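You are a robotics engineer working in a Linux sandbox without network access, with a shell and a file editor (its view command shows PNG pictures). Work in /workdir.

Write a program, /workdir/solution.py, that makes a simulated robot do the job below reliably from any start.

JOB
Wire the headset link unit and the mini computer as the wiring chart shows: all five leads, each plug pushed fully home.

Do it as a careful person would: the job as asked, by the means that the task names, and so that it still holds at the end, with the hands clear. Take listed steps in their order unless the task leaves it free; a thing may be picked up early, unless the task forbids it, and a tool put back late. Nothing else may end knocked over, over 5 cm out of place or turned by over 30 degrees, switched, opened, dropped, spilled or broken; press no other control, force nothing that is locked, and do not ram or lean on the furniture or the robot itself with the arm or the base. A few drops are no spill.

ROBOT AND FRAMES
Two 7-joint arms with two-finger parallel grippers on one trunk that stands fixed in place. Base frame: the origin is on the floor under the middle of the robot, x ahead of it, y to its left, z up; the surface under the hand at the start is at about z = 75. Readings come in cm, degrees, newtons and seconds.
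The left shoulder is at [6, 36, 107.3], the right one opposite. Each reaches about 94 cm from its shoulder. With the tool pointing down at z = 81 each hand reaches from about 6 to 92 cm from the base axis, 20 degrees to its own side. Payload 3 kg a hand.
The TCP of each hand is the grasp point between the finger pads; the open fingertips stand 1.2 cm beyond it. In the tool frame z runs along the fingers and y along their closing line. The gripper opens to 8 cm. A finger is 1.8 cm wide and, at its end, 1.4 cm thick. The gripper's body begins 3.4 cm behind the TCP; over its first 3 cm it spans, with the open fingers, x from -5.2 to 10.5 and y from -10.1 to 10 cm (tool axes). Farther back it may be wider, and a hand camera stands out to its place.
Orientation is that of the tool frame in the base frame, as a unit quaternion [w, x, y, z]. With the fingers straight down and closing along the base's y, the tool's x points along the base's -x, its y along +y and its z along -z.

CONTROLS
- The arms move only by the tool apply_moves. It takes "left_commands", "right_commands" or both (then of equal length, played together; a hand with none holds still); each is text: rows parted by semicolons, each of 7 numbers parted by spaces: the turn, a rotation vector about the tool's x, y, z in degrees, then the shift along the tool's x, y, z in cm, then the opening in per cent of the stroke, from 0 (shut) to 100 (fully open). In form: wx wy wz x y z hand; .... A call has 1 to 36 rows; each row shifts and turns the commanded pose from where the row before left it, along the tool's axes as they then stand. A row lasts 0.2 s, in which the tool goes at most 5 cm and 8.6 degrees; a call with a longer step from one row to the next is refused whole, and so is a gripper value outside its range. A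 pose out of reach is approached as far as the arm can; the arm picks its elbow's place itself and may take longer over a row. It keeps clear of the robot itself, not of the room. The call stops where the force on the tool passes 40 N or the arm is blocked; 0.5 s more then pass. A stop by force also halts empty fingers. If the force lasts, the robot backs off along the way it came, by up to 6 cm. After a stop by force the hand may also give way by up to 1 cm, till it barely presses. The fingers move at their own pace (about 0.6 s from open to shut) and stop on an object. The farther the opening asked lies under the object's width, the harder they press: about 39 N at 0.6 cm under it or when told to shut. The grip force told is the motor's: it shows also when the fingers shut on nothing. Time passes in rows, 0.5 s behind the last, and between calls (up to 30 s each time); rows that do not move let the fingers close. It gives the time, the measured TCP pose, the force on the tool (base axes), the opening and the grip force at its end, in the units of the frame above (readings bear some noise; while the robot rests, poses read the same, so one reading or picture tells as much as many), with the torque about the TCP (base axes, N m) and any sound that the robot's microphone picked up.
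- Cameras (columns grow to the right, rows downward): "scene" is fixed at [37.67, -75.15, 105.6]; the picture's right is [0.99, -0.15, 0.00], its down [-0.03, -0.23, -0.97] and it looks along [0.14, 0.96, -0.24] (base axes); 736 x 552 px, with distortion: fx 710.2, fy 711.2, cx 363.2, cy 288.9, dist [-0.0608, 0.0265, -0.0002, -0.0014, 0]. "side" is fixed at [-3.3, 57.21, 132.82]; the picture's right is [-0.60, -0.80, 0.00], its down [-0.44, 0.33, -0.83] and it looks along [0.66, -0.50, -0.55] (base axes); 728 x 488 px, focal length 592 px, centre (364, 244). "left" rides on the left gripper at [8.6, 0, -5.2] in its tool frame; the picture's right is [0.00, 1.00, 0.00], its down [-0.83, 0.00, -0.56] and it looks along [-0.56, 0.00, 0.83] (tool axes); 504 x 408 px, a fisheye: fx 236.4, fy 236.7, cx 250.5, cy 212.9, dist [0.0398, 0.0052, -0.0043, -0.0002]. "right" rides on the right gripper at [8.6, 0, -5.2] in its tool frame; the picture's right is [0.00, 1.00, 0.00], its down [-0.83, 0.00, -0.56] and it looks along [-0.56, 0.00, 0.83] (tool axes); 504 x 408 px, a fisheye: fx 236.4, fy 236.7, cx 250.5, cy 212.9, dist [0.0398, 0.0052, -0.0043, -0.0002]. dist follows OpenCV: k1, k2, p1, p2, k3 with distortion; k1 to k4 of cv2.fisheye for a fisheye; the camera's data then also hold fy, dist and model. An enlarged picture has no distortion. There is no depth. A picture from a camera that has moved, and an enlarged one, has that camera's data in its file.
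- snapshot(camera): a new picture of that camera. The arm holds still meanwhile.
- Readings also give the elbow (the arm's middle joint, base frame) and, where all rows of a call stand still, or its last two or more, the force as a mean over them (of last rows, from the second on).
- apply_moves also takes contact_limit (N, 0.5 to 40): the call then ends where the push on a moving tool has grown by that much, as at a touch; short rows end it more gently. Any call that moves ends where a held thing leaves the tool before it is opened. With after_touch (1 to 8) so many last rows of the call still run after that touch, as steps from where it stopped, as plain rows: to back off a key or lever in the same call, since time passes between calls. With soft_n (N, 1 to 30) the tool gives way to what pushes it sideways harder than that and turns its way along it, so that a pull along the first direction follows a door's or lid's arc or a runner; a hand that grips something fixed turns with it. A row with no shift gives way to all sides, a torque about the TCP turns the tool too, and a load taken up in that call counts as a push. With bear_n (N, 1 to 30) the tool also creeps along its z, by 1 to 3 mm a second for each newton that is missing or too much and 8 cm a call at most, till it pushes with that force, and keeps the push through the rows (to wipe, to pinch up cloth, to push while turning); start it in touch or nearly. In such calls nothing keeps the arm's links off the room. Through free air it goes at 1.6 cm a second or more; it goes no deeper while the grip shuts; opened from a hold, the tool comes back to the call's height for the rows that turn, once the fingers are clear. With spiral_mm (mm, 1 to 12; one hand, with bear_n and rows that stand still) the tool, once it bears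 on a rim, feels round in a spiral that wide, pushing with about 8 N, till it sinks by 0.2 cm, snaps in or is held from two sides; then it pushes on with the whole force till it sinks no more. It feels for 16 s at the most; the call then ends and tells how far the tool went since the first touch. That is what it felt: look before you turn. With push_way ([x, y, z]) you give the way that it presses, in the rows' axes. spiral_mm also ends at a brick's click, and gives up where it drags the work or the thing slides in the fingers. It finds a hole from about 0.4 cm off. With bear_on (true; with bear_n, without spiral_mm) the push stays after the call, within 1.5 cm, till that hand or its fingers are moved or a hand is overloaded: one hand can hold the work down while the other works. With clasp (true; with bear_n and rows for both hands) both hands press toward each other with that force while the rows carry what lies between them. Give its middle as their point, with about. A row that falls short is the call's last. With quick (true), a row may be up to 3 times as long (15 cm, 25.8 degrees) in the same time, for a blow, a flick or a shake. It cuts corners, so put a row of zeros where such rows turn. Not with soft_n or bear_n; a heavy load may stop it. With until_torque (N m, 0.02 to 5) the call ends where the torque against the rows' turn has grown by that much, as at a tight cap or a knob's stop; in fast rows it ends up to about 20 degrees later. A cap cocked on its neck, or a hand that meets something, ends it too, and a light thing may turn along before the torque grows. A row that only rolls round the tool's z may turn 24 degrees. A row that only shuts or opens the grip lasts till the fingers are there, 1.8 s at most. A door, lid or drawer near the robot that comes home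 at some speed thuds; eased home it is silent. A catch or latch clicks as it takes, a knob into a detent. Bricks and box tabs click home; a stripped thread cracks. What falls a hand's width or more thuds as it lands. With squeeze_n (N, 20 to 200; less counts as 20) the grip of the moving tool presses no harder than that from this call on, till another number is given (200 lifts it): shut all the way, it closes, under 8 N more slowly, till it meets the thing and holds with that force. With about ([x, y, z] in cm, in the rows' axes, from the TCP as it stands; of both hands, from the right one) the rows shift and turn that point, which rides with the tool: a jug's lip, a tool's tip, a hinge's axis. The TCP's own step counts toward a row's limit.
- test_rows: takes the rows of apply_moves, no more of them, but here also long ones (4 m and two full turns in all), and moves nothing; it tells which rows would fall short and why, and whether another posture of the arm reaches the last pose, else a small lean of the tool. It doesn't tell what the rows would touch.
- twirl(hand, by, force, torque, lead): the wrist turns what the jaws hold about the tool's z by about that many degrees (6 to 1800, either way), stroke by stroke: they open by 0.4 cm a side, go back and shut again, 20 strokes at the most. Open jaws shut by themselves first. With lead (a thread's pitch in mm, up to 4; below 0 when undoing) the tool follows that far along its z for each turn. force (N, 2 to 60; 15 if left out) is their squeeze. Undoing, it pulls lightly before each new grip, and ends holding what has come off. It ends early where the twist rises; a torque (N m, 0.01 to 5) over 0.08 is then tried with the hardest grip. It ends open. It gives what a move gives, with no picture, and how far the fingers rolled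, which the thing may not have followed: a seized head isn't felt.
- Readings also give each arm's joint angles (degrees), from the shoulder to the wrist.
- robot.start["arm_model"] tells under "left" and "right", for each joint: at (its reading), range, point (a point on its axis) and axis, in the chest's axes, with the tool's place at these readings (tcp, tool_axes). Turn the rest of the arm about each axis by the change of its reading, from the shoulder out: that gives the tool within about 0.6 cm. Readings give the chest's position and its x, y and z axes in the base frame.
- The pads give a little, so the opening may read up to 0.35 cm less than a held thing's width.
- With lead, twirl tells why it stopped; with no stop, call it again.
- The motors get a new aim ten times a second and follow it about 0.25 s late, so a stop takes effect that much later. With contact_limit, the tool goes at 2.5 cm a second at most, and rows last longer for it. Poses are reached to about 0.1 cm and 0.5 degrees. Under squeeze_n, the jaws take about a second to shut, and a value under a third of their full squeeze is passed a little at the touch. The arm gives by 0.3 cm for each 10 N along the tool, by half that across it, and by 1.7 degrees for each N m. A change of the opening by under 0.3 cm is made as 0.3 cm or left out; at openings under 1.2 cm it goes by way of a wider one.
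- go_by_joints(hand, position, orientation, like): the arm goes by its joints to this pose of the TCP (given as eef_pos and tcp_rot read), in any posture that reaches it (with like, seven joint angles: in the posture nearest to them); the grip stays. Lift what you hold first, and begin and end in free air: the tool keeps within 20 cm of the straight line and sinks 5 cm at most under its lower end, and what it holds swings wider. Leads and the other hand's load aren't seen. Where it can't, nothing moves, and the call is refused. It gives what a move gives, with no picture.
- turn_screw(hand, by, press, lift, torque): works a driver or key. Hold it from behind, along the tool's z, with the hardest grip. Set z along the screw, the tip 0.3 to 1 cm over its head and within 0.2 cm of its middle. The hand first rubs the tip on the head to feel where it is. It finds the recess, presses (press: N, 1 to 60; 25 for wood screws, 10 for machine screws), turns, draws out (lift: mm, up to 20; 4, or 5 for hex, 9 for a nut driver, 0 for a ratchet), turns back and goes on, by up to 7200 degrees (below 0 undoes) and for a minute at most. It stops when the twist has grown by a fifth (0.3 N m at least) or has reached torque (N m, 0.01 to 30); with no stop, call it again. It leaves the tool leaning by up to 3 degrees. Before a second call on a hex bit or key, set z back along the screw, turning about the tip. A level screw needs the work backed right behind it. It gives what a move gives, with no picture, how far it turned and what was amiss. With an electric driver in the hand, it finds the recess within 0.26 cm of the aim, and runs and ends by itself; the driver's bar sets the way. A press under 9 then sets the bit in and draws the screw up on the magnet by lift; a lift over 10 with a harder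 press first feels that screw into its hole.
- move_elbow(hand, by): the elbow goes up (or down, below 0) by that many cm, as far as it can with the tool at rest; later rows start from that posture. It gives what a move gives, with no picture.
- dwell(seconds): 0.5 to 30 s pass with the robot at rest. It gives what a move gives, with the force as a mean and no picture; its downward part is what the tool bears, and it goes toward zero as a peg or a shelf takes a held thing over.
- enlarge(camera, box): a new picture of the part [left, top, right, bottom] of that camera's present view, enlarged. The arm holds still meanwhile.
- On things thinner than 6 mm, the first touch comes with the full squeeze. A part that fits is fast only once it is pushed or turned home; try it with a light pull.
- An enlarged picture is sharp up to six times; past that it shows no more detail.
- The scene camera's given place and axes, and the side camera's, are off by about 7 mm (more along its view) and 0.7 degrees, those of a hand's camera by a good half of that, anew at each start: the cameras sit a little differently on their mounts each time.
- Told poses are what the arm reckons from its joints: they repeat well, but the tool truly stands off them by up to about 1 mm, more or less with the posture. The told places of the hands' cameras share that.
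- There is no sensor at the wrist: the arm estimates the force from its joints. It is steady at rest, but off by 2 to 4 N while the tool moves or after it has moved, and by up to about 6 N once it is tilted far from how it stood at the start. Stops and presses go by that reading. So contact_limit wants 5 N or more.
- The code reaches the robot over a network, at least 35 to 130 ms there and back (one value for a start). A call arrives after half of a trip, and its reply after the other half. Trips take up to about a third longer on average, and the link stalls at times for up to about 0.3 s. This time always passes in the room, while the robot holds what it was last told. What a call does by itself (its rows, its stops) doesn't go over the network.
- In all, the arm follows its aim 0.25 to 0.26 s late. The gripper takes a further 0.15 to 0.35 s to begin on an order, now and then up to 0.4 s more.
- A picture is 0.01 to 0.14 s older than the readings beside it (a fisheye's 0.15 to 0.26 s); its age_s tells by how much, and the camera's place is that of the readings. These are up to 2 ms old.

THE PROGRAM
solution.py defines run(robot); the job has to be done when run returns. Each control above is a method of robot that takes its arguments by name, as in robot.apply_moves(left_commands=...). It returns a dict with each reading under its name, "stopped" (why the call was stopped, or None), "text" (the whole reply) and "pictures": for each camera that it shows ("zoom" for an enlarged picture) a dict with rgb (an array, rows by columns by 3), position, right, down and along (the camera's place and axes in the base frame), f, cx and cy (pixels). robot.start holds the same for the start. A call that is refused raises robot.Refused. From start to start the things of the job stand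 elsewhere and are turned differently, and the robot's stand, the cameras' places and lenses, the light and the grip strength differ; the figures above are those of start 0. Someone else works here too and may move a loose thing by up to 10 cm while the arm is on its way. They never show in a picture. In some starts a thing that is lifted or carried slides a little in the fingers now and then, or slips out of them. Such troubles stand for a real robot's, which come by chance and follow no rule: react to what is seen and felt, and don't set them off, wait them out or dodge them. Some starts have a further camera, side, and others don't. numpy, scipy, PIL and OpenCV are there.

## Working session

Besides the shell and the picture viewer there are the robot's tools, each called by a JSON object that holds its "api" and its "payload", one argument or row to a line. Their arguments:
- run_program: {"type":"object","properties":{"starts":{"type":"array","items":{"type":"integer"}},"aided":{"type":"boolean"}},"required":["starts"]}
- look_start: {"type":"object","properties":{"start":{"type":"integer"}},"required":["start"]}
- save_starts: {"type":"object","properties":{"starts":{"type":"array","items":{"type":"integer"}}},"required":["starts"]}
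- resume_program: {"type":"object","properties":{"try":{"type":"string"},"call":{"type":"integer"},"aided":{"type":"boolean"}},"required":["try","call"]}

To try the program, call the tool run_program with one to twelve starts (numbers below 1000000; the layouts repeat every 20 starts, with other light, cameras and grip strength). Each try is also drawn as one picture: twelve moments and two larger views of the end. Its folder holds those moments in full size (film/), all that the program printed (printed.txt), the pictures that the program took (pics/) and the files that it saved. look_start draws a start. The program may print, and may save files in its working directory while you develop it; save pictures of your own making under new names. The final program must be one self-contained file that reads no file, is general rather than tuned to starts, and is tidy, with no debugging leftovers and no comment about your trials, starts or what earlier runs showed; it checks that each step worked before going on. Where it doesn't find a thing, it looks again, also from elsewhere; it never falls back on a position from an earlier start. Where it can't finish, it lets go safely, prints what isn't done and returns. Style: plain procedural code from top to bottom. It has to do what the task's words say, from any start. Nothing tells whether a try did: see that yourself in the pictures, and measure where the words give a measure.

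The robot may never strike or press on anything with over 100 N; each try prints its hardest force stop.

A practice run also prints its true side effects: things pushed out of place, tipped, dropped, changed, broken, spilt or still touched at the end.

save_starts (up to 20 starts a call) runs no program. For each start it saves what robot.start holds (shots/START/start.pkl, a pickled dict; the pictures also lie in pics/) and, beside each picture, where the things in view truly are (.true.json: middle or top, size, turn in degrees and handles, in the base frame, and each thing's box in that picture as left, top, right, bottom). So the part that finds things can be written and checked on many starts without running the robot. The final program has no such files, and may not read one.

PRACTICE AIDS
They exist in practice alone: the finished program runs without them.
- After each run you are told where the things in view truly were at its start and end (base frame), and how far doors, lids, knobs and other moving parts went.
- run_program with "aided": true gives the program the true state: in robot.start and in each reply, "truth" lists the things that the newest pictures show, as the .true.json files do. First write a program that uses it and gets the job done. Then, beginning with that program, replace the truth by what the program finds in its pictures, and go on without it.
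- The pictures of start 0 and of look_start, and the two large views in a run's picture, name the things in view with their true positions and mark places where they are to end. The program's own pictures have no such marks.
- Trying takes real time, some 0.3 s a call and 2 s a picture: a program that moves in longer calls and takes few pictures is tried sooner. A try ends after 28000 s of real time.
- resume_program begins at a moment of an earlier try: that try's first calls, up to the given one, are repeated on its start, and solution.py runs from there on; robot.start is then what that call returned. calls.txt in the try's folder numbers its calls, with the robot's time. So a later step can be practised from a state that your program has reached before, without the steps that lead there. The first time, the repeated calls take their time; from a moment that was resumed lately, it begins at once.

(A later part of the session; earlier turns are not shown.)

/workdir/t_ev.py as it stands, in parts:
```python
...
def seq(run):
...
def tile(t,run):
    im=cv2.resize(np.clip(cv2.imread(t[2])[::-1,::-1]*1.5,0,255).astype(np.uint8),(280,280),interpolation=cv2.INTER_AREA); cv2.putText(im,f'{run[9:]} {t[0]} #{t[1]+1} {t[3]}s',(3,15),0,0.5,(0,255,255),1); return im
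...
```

```bash
cd /workdir && cat src/50_grasp.py src/10_motion.py src/20_camera.py; cat t_ev.py; cat dev2.py; cat mk.sh
```

```text
# ---------------------------------------------------------------- choosing a grasp

def box_points(low, high, spacing):
    """Points on the surface of a box."""
    lines = [np.linspace(a, b, int((b - a) / step) + 2) for a, b, step in zip(low, high, spacing)]
    grid = np.stack(np.meshgrid(*lines, indexing="ij"), -1)
    surface = np.ones(grid.shape[:3], bool)
    surface[1:-1, 1:-1, 1:-1] = False
    return grid[surface]


def fixture_points():
    """The devices, their brackets, and the right border of the work area, past which other things stand."""
    parts = [box_points([-26, -44.5, 0], [8, -43.5, 11.5], (1, 1, 0.5))]
    for right, left, height, _ in DEVICES.values():
        middle = (right + left) / 2
        parts += [box_points([0, right, 0], [DEVICE_DEPTH, left, height], (1.2, 0.7, 0.3)),
                  box_points([-2.1, middle - 1.1, 0], [0, middle + 1.1, 0.7], (0.5, 0.5, 1))]
    return np.vstack(parts)


def plug_points(lead, pose):
    """A plug with its sleeve and its pin."""
    half = np.array(BODIES[lead]) / 2
    pin = [half[0] + PINS[lead], SOCKETS[WIRING[lead][0]][1] / 2, 0.3]
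    parts = ((-half, half), ([-half[0] - 1, -0.35, -0.35], [0, 0.35, 0.35]), ([0, -pin[1], -pin[2]], pin))
    return pose[:3] + np.vstack([box_points(low, high, (0.4,) * 3) for low, high in parts]) @ turn(*pose[3:]).T


def within(points, place, radius):
    return points[np.linalg.norm(points[:, :2] - place[:2], axis=1) < radius]


def obstacles(plugs, place, radius=14, but=None):
    """The hard things round a place, except for one plug."""
    parts = [plug_points(lead, pose) for lead, pose in plugs if pose is not but]
    return within(np.vstack([fixture_points()] + parts), place, radius)


def room(pose, opening, points):
    """The distances from the points to the fingertips (with the gap between them) and to the rest of the hand.

    Each part counts with all that lies behind it along the fingers, so the way there is covered too.
    """
    if not len(points):
        return 9.0, 9.0
    x, y, z = ((points - pose[:3]) @ tool_axes(pose)).T
    side = opening / 2
    parts = ((-0.9, 0.9, side + 1.4, 1.2), (-1.05, 1.05, side + 1.95, -0.6), (-1.05, 1.05, side + 2.45, -1.5),
             (-2.0, 2.0, 10.1, -3.3), (-5.2, 0.0, 1.7, -4.5), (0.0, 10.5, 1.5, -4.7))
    distances = [np.maximum.reduce([x0 - x, x - x1, abs(y) - half, z - end]).min() for x0, x1, half, end in parts]
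    return distances[0], min(distances[1:])


def grip_pose(point, yaw, tilt):
    """The pose that takes a point between the pads, as deep as the table allows; the more tilted, the less deep."""
    pose = np.array([*point, yaw, tilt, 0])
    lowest = 0.15 + 1.2 * np.cos(np.radians(tilt)) + 0.9 * abs(np.sin(np.radians(tilt)))
    return backed_off(pose, max((lowest - point[2]) / np.cos(np.radians(tilt)), tilt / 27, 0.4))


def lying_pose(lead, pose):
    """A plug can slope no more than its height over the table allows; one that is not raised lies flat."""
    length, _, height = BODIES[lead]
    raised = max(pose[2] - height / 2 - 0.08, 0)
    if raised < 0.3:
        return np.array([*pose[:2], height / 2, pose[3], 0, 0])
    steepest = np.degrees(np.arctan2(raised, length / 2))
    return np.array([*pose[:4], np.clip(pose[4], -steepest, steepest), pose[5]])


def leads_at(scene, lead, plug, margin, level):
    """The other leads whose cables pass a plug or the start of its cable within a margin, higher than a level."""
    along, across, above = ((scene["cables"] - plug[:3]) @ turn(*plug[3:5])).T
    near = (along > -1.2 - 4 * margin) & (along < 2.3 + margin) & (abs(across) < BODIES[lead][1] / 2 + margin)
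    heights = {other: above[near & (scene["marks"] == MARKS[other])] for other in WIRING if other != lead}
    return [other for other, seen in heights.items() if len(seen) > 3 and np.median(seen) > level]


def plan_grasps(scene, lead, seen, socket):
    """The ways to take a plug so that it can be pushed into the socket, the best first.

    A loose plug may be taken askew or off centre, since it settles between the pads; one in its socket may not.
    """
    plug = lying_pose(lead, seen)
    axes, (length, width, _) = turn(*plug[3:]), BODIES[lead]
    hard, at_socket = obstacles(scene["plugs"], plug, but=seen), obstacles([], socket_place(socket))
    along, across, _ = ((scene["cables"] - plug[:3]) @ axes).T
    own = (along > -4.5) & (along < 2) & (abs(across) < np.where(along < -1.8, 0.8, width / 2 + 0.3))
    cables = within(scene["cables"][~own | (scene["marks"] != MARKS[lead])], plug, 12)
    covered, best = bool(leads_at(scene, lead, plug, 0.2, 0)), {}
    for tilt, behind in itertools.product((18, 12, 6, 0, 24, 29), (2.0, 1.6, 2.4)):
        point = plug[:3] + axes[:, 0] * (length / 2 - behind)
        upright = grip_pose(point, plug[3], np.clip(tilt + plug[4], -15, 30))
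        pushing = np.r_[socket_place(socket) + (upright[:3] - plug[:3]) @ axes, 0, upright[4] - plug[4], 0]
        pushing[0] -= length / 2
        if min(room(pushing, width + 0.7, at_socket)) < 0.25 or not -10 < pushing[4] < 36:
            continue
        clearances = ((1.6, 0), (1.0, 0), (0.5, 0), (1.2, 0.35), (1.2, -0.35))
        for skew, (spare, aside) in itertools.product((0, 13, -13, 26, -26), clearances):
            if (skew or aside) and socket in scene["sitting"][lead]:
                continue
            pose = grip_pose(point + axes[:, 1] * aside, plug[3] + skew, upright[4])
            opening = width / np.cos(np.radians(skew)) + 2 * np.tan(np.radians(abs(skew))) + spare
            free, (tips, rest) = min(room(pose, opening, hard)), room(pose, opening, cables)
            cost = 0.012 * abs(tilt - 18) + 0.02 * abs(skew) + 0.3 * abs(behind - 2 + abs(skew) / 50)
            cost += 0.3 * (1.6 - spare + 2 * abs(aside))
            score = min(free, 0.6) + 2 * min(tips, 0.3) + 0.15 * np.clip(rest, -1.5, 0) - (tips <= 0) - cost
            if free > 0.15 and score > best.get((tilt, skew), {"score": -99})["score"]:
                best[tilt, skew] = {"pose": pose, "opening": opening, "score": score, "plug": plug, "point": point,
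                                    "pushing": pushing, "clean": tips > 0 and not covered}
    return sorted(best.values(), key=lambda grasp: -grasp["score"])


def plan_pinches(scene, lead, plug, hard):
    """Follow the cable from a plug on and give the best way to take it at each place that has room for the fingers."""
    own, way = scene["cables"][scene["marks"] == MARKS[lead]], -turn(*plug[3:])[:, 0]
    point, pinches = plug[:3] + 2.5 * way, []
    for behind in np.arange(3.5, 15):
        near = own[np.linalg.norm((own - point - way) * [1, 1, 0.5], axis=1) < 0.8]
        if len(near) < 2:
            point = point + way
            continue
        way = (near.mean(0) - point) / np.linalg.norm(near.mean(0) - point)
        point, heading = near.mean(0), np.degrees(np.arctan2(-way[1], -way[0]))
        across = (scene["cables"] - point) @ turn(heading)[:, 1]
        cables = within(scene["cables"][(scene["marks"] != MARKS[lead]) | (abs(across) > 0.7)], point, 12)
        here = []
        for skew, opening in itertools.product((0, 25, -25, 50, -50), (2.0, 1.3)):
            pose = np.array([*point[:2], max(point[2] + 0.3, 1.3), (heading + skew + 90) % 180 - 90, 0, 0])
            opening += 1.8 * np.tan(np.radians(abs(skew)))
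            free, (tips, _) = min(room(pose, opening, hard)), room(pose, opening, cables)
            score = min(free, 0.6) + 2 * min(tips, 0.3) - 0.06 * behind - 0.015 * abs(skew) + 0.1 * opening
            if free > 0.15 and tips > 0:
                here.append({"pose": pose, "opening": opening, "score": score, "behind": behind})
        pinches += sorted(here, key=lambda pinch: -pinch["score"])[:1]
    return pinches


def carried_along(plug, start, end):
    """Where a plug gets to on the table when the hand that holds its cable goes from one pose to another."""
    swing = end[3] - start[3]
    return np.r_[(end[:3] + turn(swing) @ (plug[:3] - start[:3]))[:2], plug[2], plug[3] + swing, 0, 0]


def clearance(lead, plug, points):
    """Seen from above, the distance from a plug and its pin to the nearest of the points."""
    along, across, _ = ((points - plug[:3]) @ turn(plug[3])).T
    return np.maximum(abs(along - 0.5) - 2.0, abs(across) - BODIES[lead][1] / 2).min(initial=9.0)


def spring_back(scene, lead, plug):
    """How far a lead with one end plugged in would push its loose plug outward from a place."""
    spans = [(plug[1] - pose[1]) * (1 if socket == WIRING[lead][1] else -1)
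             for socket, pose in scene["sitting"][lead].items()]
    return sum(max(LEAST_SPAN - span, 0) for span in spans)


def plan_drags(scene, lead, plug):
    """The ways to shift a plug by its cable into free room and turn it toward the devices, the best first."""
    hard = obstacles(scene["plugs"], plug, radius=26, but=plug)
    foreign = within(scene["cables"][scene["marks"] != MARKS[lead]], plug, 22)
    all_round, low_cables, low_things = np.vstack([foreign, hard]), foreign[foreign[:, 2] < 1.6], hard[hard[:, 2] < 1.6]
    anchors = [pose[:3] - AHEAD * BODIES[lead][0] / 2 for pose in scene["sitting"][lead].values()]
    drags = []
    for pinch in plan_pinches(scene, lead, plug, hard):
        start, slack = shifted(pinch["pose"], z=0.3), CABLE_LENGTH - 0.5 - pinch["behind"]
        for bearing, distance, swing in itertools.product(range(0, 360, 30), (3, 5.5, 8), (0, 20, -20, 45, -45)):
            goal = start + np.r_[distance * turn(plug[3] + bearing)[:, 0], swing, 0, 0]
            moved = carried_along(plug, start, goal)
            if abs(goal[3]) > 90 or not -25 < moved[0] < -5 or goal[0] < -29 or abs(moved[1]) > 40:
                continue
            if any(np.linalg.norm(goal[:3] - anchor) > slack for anchor in anchors):
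                continue
            forward, sideways, _ = (moved[:3] - plug[:3]) @ turn(plug[3] + swing / 2)
            bending = 0.05 * max(pinch["behind"] - 4.5, 0) * (abs(sideways) + 0.5 * max(forward, 0))
            askew = 0.02 * max(abs((moved[3] + 180) % 360 - 180) - 25, 0)
            gain = 1.2 * min(clearance(lead, moved, all_round), 2.6) - 0.6 * spring_back(scene, lead, moved)
            score = pinch["score"] + gain - bending - askew - 0.04 * distance - 0.004 * abs(swing)
            drags.append({**pinch, "start": start, "goal": goal, "score": score})
    checked = []
    for drag in sorted(drags, key=lambda drag: -drag["score"])[:400]:
        way = np.linspace(drag["start"], drag["goal"], 7)[1:]
        if min(min(room(pose, 1.0, hard)) for pose in way) > 0.1:
            passed = [carried_along(plug, drag["start"], pose) for pose in way]
            rubs = sum(weight * (clearance(lead, pose, points) < min(clearance(lead, plug, points) + 0.1, 0))
                       for pose in passed for weight, points in ((0.4, low_cables), (0.6, low_things)))
            shoves = any(room(pose, 1.0, foreign)[0] < 0.1 for pose in way)
            checked.append({**drag, "score": drag["score"] - rubs - 1.5 * shoves})
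    return sorted(checked, key=lambda drag: -drag["score"])


# ---------------------------------------------------------------- moving

def turn(yaw, pitch=0.0, roll=0.0):
    """Axes of a thing whose x is swung left by yaw and raised by pitch."""
    return Rotation.from_euler("ZYX", [yaw, -pitch, roll], degrees=True).as_matrix()


def angles_of(axes):
    yaw, pitch, roll = Rotation.from_matrix(axes).as_euler("ZYX", degrees=True)
    return np.array([yaw, -pitch, roll])


def tool_axes(pose):
    return turn(*pose[3:]) @ FINGERS_DOWN


def shifted(pose, x=0.0, y=0.0, z=0.0):
    return np.asarray(pose, float) + [x, y, z, 0, 0, 0]


def backed_off(pose, distance):
    """The pose drawn back along the fingers."""
    return shifted(pose, *(-distance * tool_axes(pose)[:, 2]))


def read_pose(job, hand):
    origin, axes = job["frame"][hand]
    w, x, y, z = job["reply"][hand + "_tcp_rot"]
    tool = axes.T @ Rotation.from_quat([x, y, z, w]).as_matrix()
    return np.r_[axes.T @ (job["reply"][hand + "_eef_pos"] - origin), angles_of(tool @ FINGERS_DOWN)]


def read_force(job, hand):
    return job["frame"][hand][1].T @ job["reply"][hand + "_wrist_force"]


def set_frame(job, hand, origin, yaw):
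    """From now on this hand reckons in the given frame."""
    old_origin, old_axes = job["frame"][hand]
    aim, axes = job["aim"][hand], turn(yaw)
    job["aim"][hand] = np.r_[axes.T @ (old_origin + old_axes @ aim[:3] - origin),
                             angles_of(axes.T @ old_axes @ turn(*aim[3:]))]
    job["frame"][hand] = (np.array(origin, float), axes)


def rows_through(job, hand, poses):
    """The commands that lead the hand through the poses, a row for each."""
    rows = []
    for before, pose in zip([job["aim"][hand]] + poses, poses):
        axes = tool_axes(before)
        spin = Rotation.from_matrix(axes.T @ tool_axes(pose)).as_rotvec(degrees=True)
        numbers = [*spin, *(axes.T @ (pose[:3] - before[:3])), job["opening"][hand] / 8.0 * 100]
        rows.append(" ".join("%.4f" % number for number in numbers))
    return {hand + "_commands": "; ".join(rows)}


def in_reach(job, hand, poses):
    return "every row is in reach" in job["robot"].test_rows(**rows_through(job, hand, poses))["text"]


def send_rows(job, hand, poses, **options):
    """One call of rows. False if it was stopped or fell short; the hand's aim is then where it stands."""
    reply = job["reply"] = job["robot"].apply_moves(**rows_through(job, hand, poses), **options)
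    job["snapped"] = job["snapped"] or "snap" in reply["text"]
    arrived = not reply["stopped"] and "out of reach" not in reply["text"]
    job["aim"][hand] = poses[-1] if arrived else read_pose(job, hand)
    return arrived


def move(job, hand, *waypoints, step=4.5, rest=0, **options):
    """Go through the waypoints on straight lines and stand for `rest` rows. False if the move was stopped."""
    poses, before = [], job["aim"][hand]
    for waypoint in waypoints:
        change = np.asarray(waypoint, float) - before
        count = int(np.ceil(max(np.linalg.norm(change[:3]) / step, np.abs(change[3:]).sum() / 8.0, 1)))
        poses += [before + change * (k + 1) / count for k in range(count)]
        before = poses[-1]
    poses += [before] * rest
    return all(send_rows(job, hand, poses[k:k + 36], **options) for k in range(0, len(poses), 36))


def set_opening(job, hand, opening):
    job["opening"][hand] = opening
    move(job, hand, job["aim"][hand])
    return job["reply"][hand + "_grip_width"]


def viewing_pose(camera_place, yaw, tilt):
    """The pose that brings the hand's camera to a place."""
    pose = np.array([0, 0, 0, yaw, tilt, 0], float)
    return shifted(pose, *(camera_place - tool_axes(pose) @ CAMERA_PLACE))


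def rise(job, hand):
    """Lift the empty hand beyond any cable's reach, close to the devices, where a loop that it has caught is slack.

    If a cable holds the fingers all the same, sink again and twist out of it.
    """
    start = job["aim"][hand]
    if start[2] < 7.5:
        clear = backed_off(start, (8 - start[2]) / np.cos(np.radians(start[4])))
        move(job, hand, backed_off(start, 0.5), clear, step=2)
    job["opening"][hand] = max(job["opening"][hand], 4.5)
    for twist in (35, -35, 70, -70, 0):
        pose = job["aim"][hand]
        if pose[2] > 19:
            return
        slack = np.r_[-9, pose[1], max(pose[2], 12), pose[3:]]
        move(job, hand, slack, shifted(slack, z=22 - slack[2]), step=0.5, contact_limit=10)
        if not job["reply"]["stopped"]:
            return
        job["opening"][hand] = 8.0
        slack = shifted(job["aim"][hand], z=np.clip(12 - job["aim"][hand][2], -5, 0))
        move(job, hand, slack, [*slack[:3], twist, 0, 0], step=1.0)


def set_posture(job, hand):
    """High over the table, swing the elbow inward: that keeps the wrist bent and far from its joints' ends."""
    pose = np.array([-20, SIDES[hand] * 22, 32, 0, 0, 0.0])
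    rise(job, hand)
    move(job, hand, shifted(job["aim"][hand], z=max(pose[2] - job["aim"][hand][2], 0)))
    origin, axes = job["frame"][hand]
    x, y, z, w = Rotation.from_matrix(axes @ tool_axes(pose)).as_quat()
    try:
        job["reply"] = job["robot"].go_by_joints(hand=hand, position=list(origin + axes @ pose[:3]),
                                                 orientation=[w, x, y, z], like=POSTURE)
        job["aim"][hand] = pose
    except job["robot"].Refused:
        move(job, hand, pose)


def posture_is_good(job, hand):
    tool, elbow = (np.array(job["reply"][hand + name][:2]) - SHOULDERS[hand] for name in ("_eef_pos", "_elbow"))
    swing = SIDES[hand] * (tool[1] * elbow[0] - tool[0] * elbow[1]) / np.linalg.norm(tool)
    angles = job["reply"][hand + "_joint angles"]
    return (swing > 12 or angles[3] < 100) and abs(angles[4]) < 125 and angles[5] > 10


def travel(job, hand, pose):
    """Bring the empty hand through free air to a pose, and let it come to rest there."""
    if not move(job, hand, pose, rest=3):
        set_posture(job, hand)
        move(job, hand, pose, rest=3)


def park(job, hand):
    aside = np.array([-18, SIDES[hand] * 42, 30, 0, 0, 0.0])
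    if np.abs(job["aim"][hand] - aside).max() > 1:
        rise(job, hand)
        travel(job, hand, aside)


# ---------------------------------------------------------------- pictures

def make_view(picture, frame, mount):
    """A picture with its camera put into a frame and corrected by the error of the camera's mount."""
    origin, frame_axes = frame
    axes = np.array([picture["right"], picture["down"], picture["along"]], float).T
    place = np.asarray(picture["position"], float) + axes @ mount[:3]
    axes = axes @ Rotation.from_rotvec(mount[3:], degrees=True).as_matrix()
    return {"picture": picture, "rgb": picture["rgb"], "place": frame_axes.T @ (place - origin),
            "axes": frame_axes.T @ axes, "centre": np.array([picture["cx"], picture["cy"]], float),
            "focal": np.array([picture["f"], picture.get("fy", picture["f"])], float),
            "fisheye": picture["dist"] if picture.get("model") == "fisheye" else None}


def project(view, points):
    local = (np.asarray(points, float) - view["place"]) @ view["axes"]
    if view["fisheye"] is None:
        return view["centre"] + view["focal"] * local[..., :2] / np.maximum(local[..., 2:], 1e-3)
    radius = np.linalg.norm(local[..., :2], axis=-1, keepdims=True) + 1e-9
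    angle = np.arctan2(radius, local[..., 2:])
    bent = angle * (1 + sum(k * angle ** (2 * n + 2) for n, k in enumerate(view["fisheye"])))
    return view["centre"] + view["focal"] * local[..., :2] / radius * bent


def sample(image, pixels, outside=0.0):
    """The image's values at a grid (rows by columns by 2) of pixel places."""
    return cv2.remap(image, np.ascontiguousarray(pixels, np.float32), None, cv2.INTER_LINEAR,
                     borderMode=cv2.BORDER_CONSTANT, borderValue=(outside,) * 4)


def plane_grid(corner, across, down, width, height, cell):
    a, b = np.meshgrid(np.arange(round(width / cell)) * cell, np.arange(round(height / cell)) * cell)
    return np.asarray(corner, float) + a[..., None] * across + b[..., None] * down


def snapshot(job, hand):
    picture = job["robot"].snapshot(camera=hand)["pictures"][hand]
    return make_view(picture, job["frame"][hand], job["mount"][hand])


def look(job, hand, points):
    """An enlarged picture, from the resting hand's camera, of the part of its view that holds the points."""
    pose = read_pose(job, hand)
    right, down, along = (tool_axes(pose) @ job["camera axes"][hand]).T
    camera = {**job["robot"].start["pictures"][hand], "position": pose[:3] + tool_axes(pose) @ CAMERA_PLACE,
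              "right": right, "down": down, "along": along}
    pixels = project(make_view(camera, BASE_FRAME, job["mount"][hand]), points)
    size = np.array(camera["rgb"].shape[1::-1])
    half = np.clip(np.ptp(pixels, axis=0).max() / 2, 42, size.min() / 2)
    middle = np.clip((pixels.min(0) + pixels.max(0)) / 2, half, size - half)
    box = [int(round(edge)) for edge in (*(middle - half), *(middle + half))]
    picture = job["robot"].enlarge(camera=hand, box=box)["pictures"]["zoom"]
    return make_view(picture, job["frame"][hand], job["mount"][hand])


def around(point, radius):
    return np.asarray(point, float) + radius * np.vstack([np.eye(3), -np.eye(3)])
import glob,json,sys,numpy as np,cv2
def seq(run):
    L=[l.split() for l in open(f'runs/{run}/calls.txt') if l.split() and l.split()[0].isdigit()]
    calls=[k for k,l in enumerate(L) if l[-1]=='enlarge']
    F=sorted(glob.glob(f'runs/{run}/pics/*_zoom.json'),key=lambda f:int(f.split('/')[-1].split('_')[0]))
    s=[]
    for k,f in zip(calls,F):
        z=json.load(open(f))['position'][2]-75; s.append(['S' if abs(z-27)<0.7 else 'I' if abs(z-25)<0.7 else 'x',k,f[:-4]+'png',L[k][1]])
    first=next(i for i in range(13,99) if ''.join(t[0] for t in s[i:i+3])=='SSS'); s=s[first:]
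    for i,t in enumerate(s):
        if t[0]=='x': t[0]='N' if s[i-1][0]=='S' else 'H'
    return s
def tile(t,run):
    im=cv2.resize(np.clip(cv2.imread(t[2])[::-1,::-1]*1.5,0,255).astype(np.uint8),(280,280),interpolation=cv2.INTER_AREA); cv2.putText(im,f'{run[9:]} {t[0]} #{t[1]+1} {t[3]}s',(3,15),0,0.5,(0,255,255),1); return im
ims=[]
for run in ('027_start2117','026_start501','026_start804'):
    s=seq(run)
    for i,t in enumerate(s):
        if t[0]=='N' and s[i+1][0]!='H': ims.append(tile(t,run)); print(run,t[1],'calls to next survey',s[i+1][1]-t[1])
run='026_start1107'; H=[t for t in seq(run) if t[0]=='H']; ims+=[tile(t,run) for t in H[6:]]
while len(ims)%5: ims.append(ims[0]*0)
cv2.imwrite('v/a.png',np.vstack([np.hstack(ims[k:k+5]) for k in range(0,len(ims),5)]))


# ======== development logging
import pickle, time, traceback, os
np.set_printoptions(suppress=True, linewidth=220, precision=2)
_LIMIT = 1400
_J = {}
def _log(*a):
    j = _J.get("job")
    t = j["reply"].get("time_s", 0) if j else 0
    line = "%6.1f #%d " % (t, _J.get("n", 0)) + " ".join(str(x) for x in a)
    open("log.txt", "a").write(line + "\n")
def _wrap(name, after, before=None):
    f = globals()[name]
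    def g(*a, **k):
        if a and isinstance(a[0], dict) and "robot" in a[0]: _J["job"] = a[0]
        if before: before(*a, **k)
        r = f(*a, **k)
        after(r, *a, **k)
        return r
    globals()[name] = g
class _Counting:
    def __init__(s, r): s.r = r; s.start = r.start; s.Refused = r.Refused
    def __getattr__(s, n):
        f = getattr(s.r, n)
        def g(**k):
            _J["n"] = _J.get("n", 0) + 1
            if _J["n"] > _LIMIT: raise RuntimeError("call limit")
            return f(**k)
        return g
def _strip(v): return {k: x for k, x in v.items() if k not in ("picture", "rgb", "marks", "tints", "shade")} | {"n": v.get("n")}
def _a_look(r, job, hand, pts): r["n"] = _J["n"]; _J.setdefault("views", []).append(r); _J["views"] = _J["views"][-3:]
_wrap("look", _a_look)
def _q(job, hand): return " ".join("%.0f" % a for a in job["reply"][hand + "_joint angles"])
def _a_rows(r, job, hand, poses, **o):
    rep = job["reply"]
    if not r: _log("STOP", hand, rep["stopped"] or [l for l in rep["text"].split("\n") if "out of reach" in l], read_pose(job, hand), "goal", poses[-1], "F", read_force(job, hand), _q(job, hand))
    if "heard" in rep["text"] and ("snap" not in rep["text"] or job["opening"][hand] > 0 or read_pose(job, hand)[0] < -3.5): _log("HEARD", [l for l in rep["text"].split("\n") if "heard" in l])
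    if "spiral_mm" in o: _log("  SPIRAL", [l for l in rep["text"].split("\n") if not l.startswith(("left_", "right_", "chest", "time"))], read_pose(job, hand) - poses[-1], read_force(job, hand))
_wrap("send_rows", _a_rows)
def _a_push(r, job, hand, d, idle): _J.setdefault("trace", []).append("%.2f:%.0f%s" % (r[1], r[0], "*" if "snap" in job["reply"]["text"] else ""))
_wrap("push_ahead", _a_push)
def _a_ease(r, job, hand, *a, **k): _log("  push", " ".join(_J.pop("trace", [])), "F", read_force(job, hand).round(0), _q(job, hand))
_wrap("push_home", _a_ease)
def _a_survey(r, job, hand, *a):
    _log("survey", hand, np.array(a), " ".join("%s%d+%d" % (k[0], len(r["sitting"][k]), len(r["loose"][k])) for k in WIRING if plugs_of(r, k)))
    pickle.dump({"scene": {**r, "cables": r["cables"].astype(np.float32), "marks": r["marks"].astype(np.uint8)}, "views": [_strip(v) for v in _J["views"]], "grey": job["grey"][hand], "args": a}, open("survey%03d.pkl" % _J["n"], "wb"))
_wrap("survey", _a_survey)
_wrap("calibrate", lambda r, job, hand: _log("calibrate", hand, r, job["frame"][hand][0], job["mount"][hand]))
_wrap("set_posture", lambda r, job, hand: _log("posture", hand, _q(job, hand)))
_wrap("note_progress", lambda r, job, scene, lead: _log(" state", lead, "in", np.array([p[0] + 1.5 for p in scene["sitting"][lead].values()]), *[p.round(1) for p in scene["loose"][lead]], "todo", [s for _, s in r]))
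_wrap("choose_grasp", lambda r, job, hand, scene, lead, seen, socket: _log(" plan", socket, r and (r["pose"].round(1), round(r["opening"], 1), round(r["score"], 2), bool(r["clean"]))))
_wrap("in_reach", lambda r, job, hand, poses: r or _log("  UNREACHABLE", poses[:2][-1].round(0)))
def _a_drag(r, job, hand, scene, lead):
    if r is None: scene["loose"][lead] and _log(" DRAG None"); return
    plug = min(scene["loose"][lead], key=lambda p: abs(np.linalg.norm(p[:2] - r["pose"][:2]) - r["behind"]))
    _log(" DRAG", lead, "behind", r["behind"], "score %.1f" % r["score"], r["start"][[0, 1, 3]].round(1), (r["goal"] - r["start"])[[0, 1, 3]].round(1), "from", plug[[0, 1, 3]].round(1), "to", carried_along(plug, r["start"], r["goal"])[[0, 1, 3]].round(1))
_wrap("choose_drag", _a_drag)
def _a_insp(r, job, hand, lead, socket):
    _log(" inspect", socket, r and np.array(r)); _dump_fit(_J["views"][-1], lead, socket, r)
_wrap("inspect_plug", _a_insp)
_wrap("wire_lead", lambda r, job, lead: r or _log(" WAIT", lead, job["in the way"]))
_wrap("take", lambda r, job, hand, pose, w: _log("  take", r, read_pose(job, hand)[:3] - pose[:3], job["reply"][hand + "_grip_width"], w, _q(job, hand)))
def _dump_fit(view, lead, guess, r):
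    pickle.dump({"view": _strip(view), "lead": lead, "guess": guess, "fit": r, "grey": _J["job"]["grey"]}, open("fit%03d.pkl" % _J["n"], "wb"))
def _a_fit(r, views, lead, guess, spread, outlines=None):
    if len(views) == 1 and outlines is None and spread[0] == 0.3:
        _log("  near", r[0] - guess, "support %.2f" % r[1]); _dump_fit(views[0], lead, guess, r)
_wrap("fit_plug", _a_fit)
def _a_held(r, view, lead, guess): _log("  held", None if r is None else r - guess); _dump_fit(view, lead, guess, (guess if r is None else r, 0))
_wrap("fit_held_plug", _a_held)
_wrap("sight_plug_and_socket", lambda r, job, hand, lead, socket, held: _log("  socket", socket, (r[1] - socket_place(socket))[1:], "width", job["reply"][hand + "_grip_width"]))
_wrap("plug_in", lambda r, job, hand, lead, socket, held: _log(" plug_in", socket, r))
_wrap("best_order", lambda r, job, leads: len(leads) > 1 and _log("order", r, "%.0f" % sum(hindrance(job, a, b) for a, b in itertools.combinations(r, 2))))
_run = run
def run(robot):
    t0 = time.time()
    try:
        _run(_Counting(robot))
    except Exception:
        _log(traceback.format_exc()); print(traceback.format_exc()[-600:])
    _log("END real", round(time.time() - t0))
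#!/bin/bash
# mk.sh [dev tail]
cd /workdir; cat src/[0-9]*.py > core.py; if [ -n "$1" ]; then cat core.py $1 > solution.py; else cp core.py solution.py; fi; python3 -m py_compile solution.py
```

```bash
cd /workdir && cat > t_ev2.py <<'E'
import sys,re
src=open('t_ev.py').read().split('ims=[]')[0]; exec(src)
run=sys.argv[1]; s=seq(run)
print(' '.join(f'{i}:{t[0]}#{t[1]+1}' for i,t in enumerate(s)))
if len(sys.argv)>2:
    ims=[tile(s[int(i)],run) for i in sys.argv[2:]]
    while len(ims)%5: ims.append(ims[0]*0)
    cv2.imwrite('v/a.png',np.vstack([np.hstack(ims[k:k+5]) for k in range(0,len(ims),5)]))
E
python3 t_ev2.py 029_start3205 | cut -c1-1500; sed -n 195,300p runs/029_start3205/calls.txt | tr '\n' ';' | tr -s ' ' | cut -c1-3000
```

```text
0:S#52 1:S#54 2:S#56 3:S#59 4:S#61 5:S#63 6:N#66 7:H#72 8:S#87 9:S#89 10:S#91 11:N#94 12:H#100 13:S#115 14:S#117 15:S#119 16:S#121 17:S#123 18:S#125 19:N#129 20:H#135 21:S#149 22:S#151 23:S#153 24:N#156 25:H#162 26:S#177 27:S#179 28:S#181 29:S#183 30:S#185 31:S#187 32:N#191 33:H#197 34:S#212 35:S#214 36:S#216 37:N#219 38:H#225 39:S#237 40:S#239 41:S#241 42:N#244 43:S#253 44:S#255 45:S#257 46:N#260 47:S#269 48:S#271 49:S#273 50:N#276 51:S#285 52:S#287 53:S#289 54:N#292 55:S#301 56:S#303 57:S#305 58:N#308 59:S#311 60:S#313 61:S#315 62:N#318 63:S#322 64:S#324 65:S#326 66:N#329 67:H#335 68:S#352 69:S#354 70:S#356 71:N#359 72:H#365 73:S#382 74:S#384 75:S#386 76:S#388 77:S#390 78:S#392 79:N#395 80:H#401 81:S#419 82:S#421 83:S#423 84:N#426 85:H#432 86:S#450 87:S#452 88:S#454 89:S#457 90:S#459 91:S#461 92:N#464 93:S#473 94:S#475 95:S#477 96:N#480 97:S#483 98:S#485 99:S#487 100:N#490 101:S#499 102:S#501 103:S#503 104:N#506 105:S#515 106:S#517 107:S#519 108:N#522 109:S#531 110:S#533 111:S#535 112:N#538 113:S#547 114:S#549 115:S#551 116:N#554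 117:S#565 118:S#567 119:S#569 120:N#572 121:S#575 122:S#577 123:S#579 124:N#582 125:S#585 126:S#587 127:S#589 128:N#592 129:S#601 130:S#603 131:S#605 132:N#608 133:S#617 134:S#619 135:S#621 136:N#624 137:S#633 138:S#635 139:S#637 140:N#640 141:S#649 142:S#651 143:S#653 144:N#656 145:S#665 146:S#667 147:S#669 148:N#672 149:S#681 150:S#683 151:S#685 152:N#688 153:S#697 154:S#699 155:S#701 156:N#704 157:S#713 158:S#715 159:S#717 160:N#720 161:S#729 16
195 254.8 s apply_moves;196 257.6 s apply_moves;197 257.7 s enlarge;198 259.3 s apply_moves;199 260.3 s apply_moves;200 261.3 s apply_moves;201 262.1 s apply_moves;202 262.9 s apply_moves;203 263.7 s apply_moves;204 264.4 s apply_moves;205 265.2 s apply_moves;206 266.1 s apply_moves;207 266.9 s apply_moves;208 268.8 s apply_moves;209 270.0 s apply_moves;210 277.6 s apply_moves;211 279.4 s apply_moves;212 279.4 s enlarge;213 281.2 s apply_moves;214 281.3 s enlarge;215 283.1 s apply_moves;216 283.2 s enlarge;217 284.8 s test_rows;218 288.1 s apply_moves;219 288.1 s enlarge;220 290.6 s apply_moves;221 292.2 s apply_moves;222 293.2 s apply_moves;223 294.6 s apply_moves;224 297.6 s apply_moves;225 297.7 s enlarge;226 298.8 s apply_moves;227 300.5 s apply_moves;228 303.4 s apply_moves;229 305.4 s apply_moves;230 306.8 s apply_moves;231 310.4 s apply_moves;232 313.5 s apply_moves;233 315.3 s apply_moves;234 318.1 s apply_moves;235 322.9 s apply_moves;236 325.1 s apply_moves;237 325.2 s enlarge;238 327.0 s apply_moves;239 327.1 s enlarge;240 328.9 s apply_moves;241 328.9 s enlarge;242 330.3 s test_rows;243 334.1 s apply_moves;244 334.2 s enlarge;245 336.9 s apply_moves;246 338.5 s apply_moves;247 339.5 s apply_moves;248 340.7 s apply_moves;249 341.9 s apply_moves;250 343.3 s apply_moves;251 350.3 s apply_moves;252 353.6 s apply_moves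;253 353.7 s enlarge;254 355.5 s apply_moves;255 355.6 s enlarge;256 357.4 s apply_moves;257 357.5 s enlarge;258 359.3 s test_rows;259 362.9 s apply_moves;260 363.0 s enlarge;261 365.5 s apply_moves;262 367.1 s apply_moves;263 368.1 s apply_moves;264 369.3 s apply_moves;265 370.5 s apply_moves;266 371.9 s apply_moves;267 378.9 s apply_moves;268 382.1 s apply_moves;269 382.2 s enlarge;270 384.0 s apply_moves;271 384.1 s enlarge;272 385.9 s apply_moves;273 386.1 s enlarge;274 387.2 s test_rows;275 391.0 s apply_moves;276 391.0 s enlarge;277 393.5 s apply_moves;278 395.1 s apply_moves;279 396.1 s apply_moves;280 397.3 s apply_moves;281 398.3 s apply_moves;282 399.8 s apply_moves;283 407.2 s apply_moves;284 410.6 s apply_moves;285 410.7 s enlarge;286 412.4 s apply_moves;287 412.5 s enlarge;288 414.4 s apply_moves;289 414.4 s enlarge;290 415.7 s test_rows;291 419.1 s apply_moves;292 419.1 s enlarge;293 421.9 s apply_moves;294 423.4 s apply_moves;295 424.4 s apply_moves;296 425.8 s apply_moves;297 427.1 s apply_moves;298 428.4 s apply_moves;299 435.9 s apply_moves;300 438.9 s apply_moves;
```

```bash
cd /workdir && python3 t_ev2.py 029_start3205 30 32 33 35 37 38 40 42 44 46 50 54 56 58 60 62 64 66 90 92 >/dev/null; cat > t_big.py <<'E'
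import sys
src=open('t_ev.py').read().split('ims=[]')[0]; exec(src)
run=sys.argv[1]; s=seq(run)
ims=[]
for i in sys.argv[2:]:
    t=s[int(i)]
    im=cv2.resize(np.clip(cv2.imread(t[2])[::-1,::-1]*1.5,0,255).astype(np.uint8),(520,520),interpolation=cv2.INTER_AREA); cv2.putText(im,f'{t[0]} #{t[1]+1} {t[3]}s',(3,15),0,0.5,(0,255,255),1); ims.append(im)
while len(ims)%3: ims.append(ims[0]*0)
cv2.imwrite('v/b.png',np.vstack([np.hstack(ims[k:k+3]) for k in range(0,len(ims),3)]))
E
```

```text
(no output)
```

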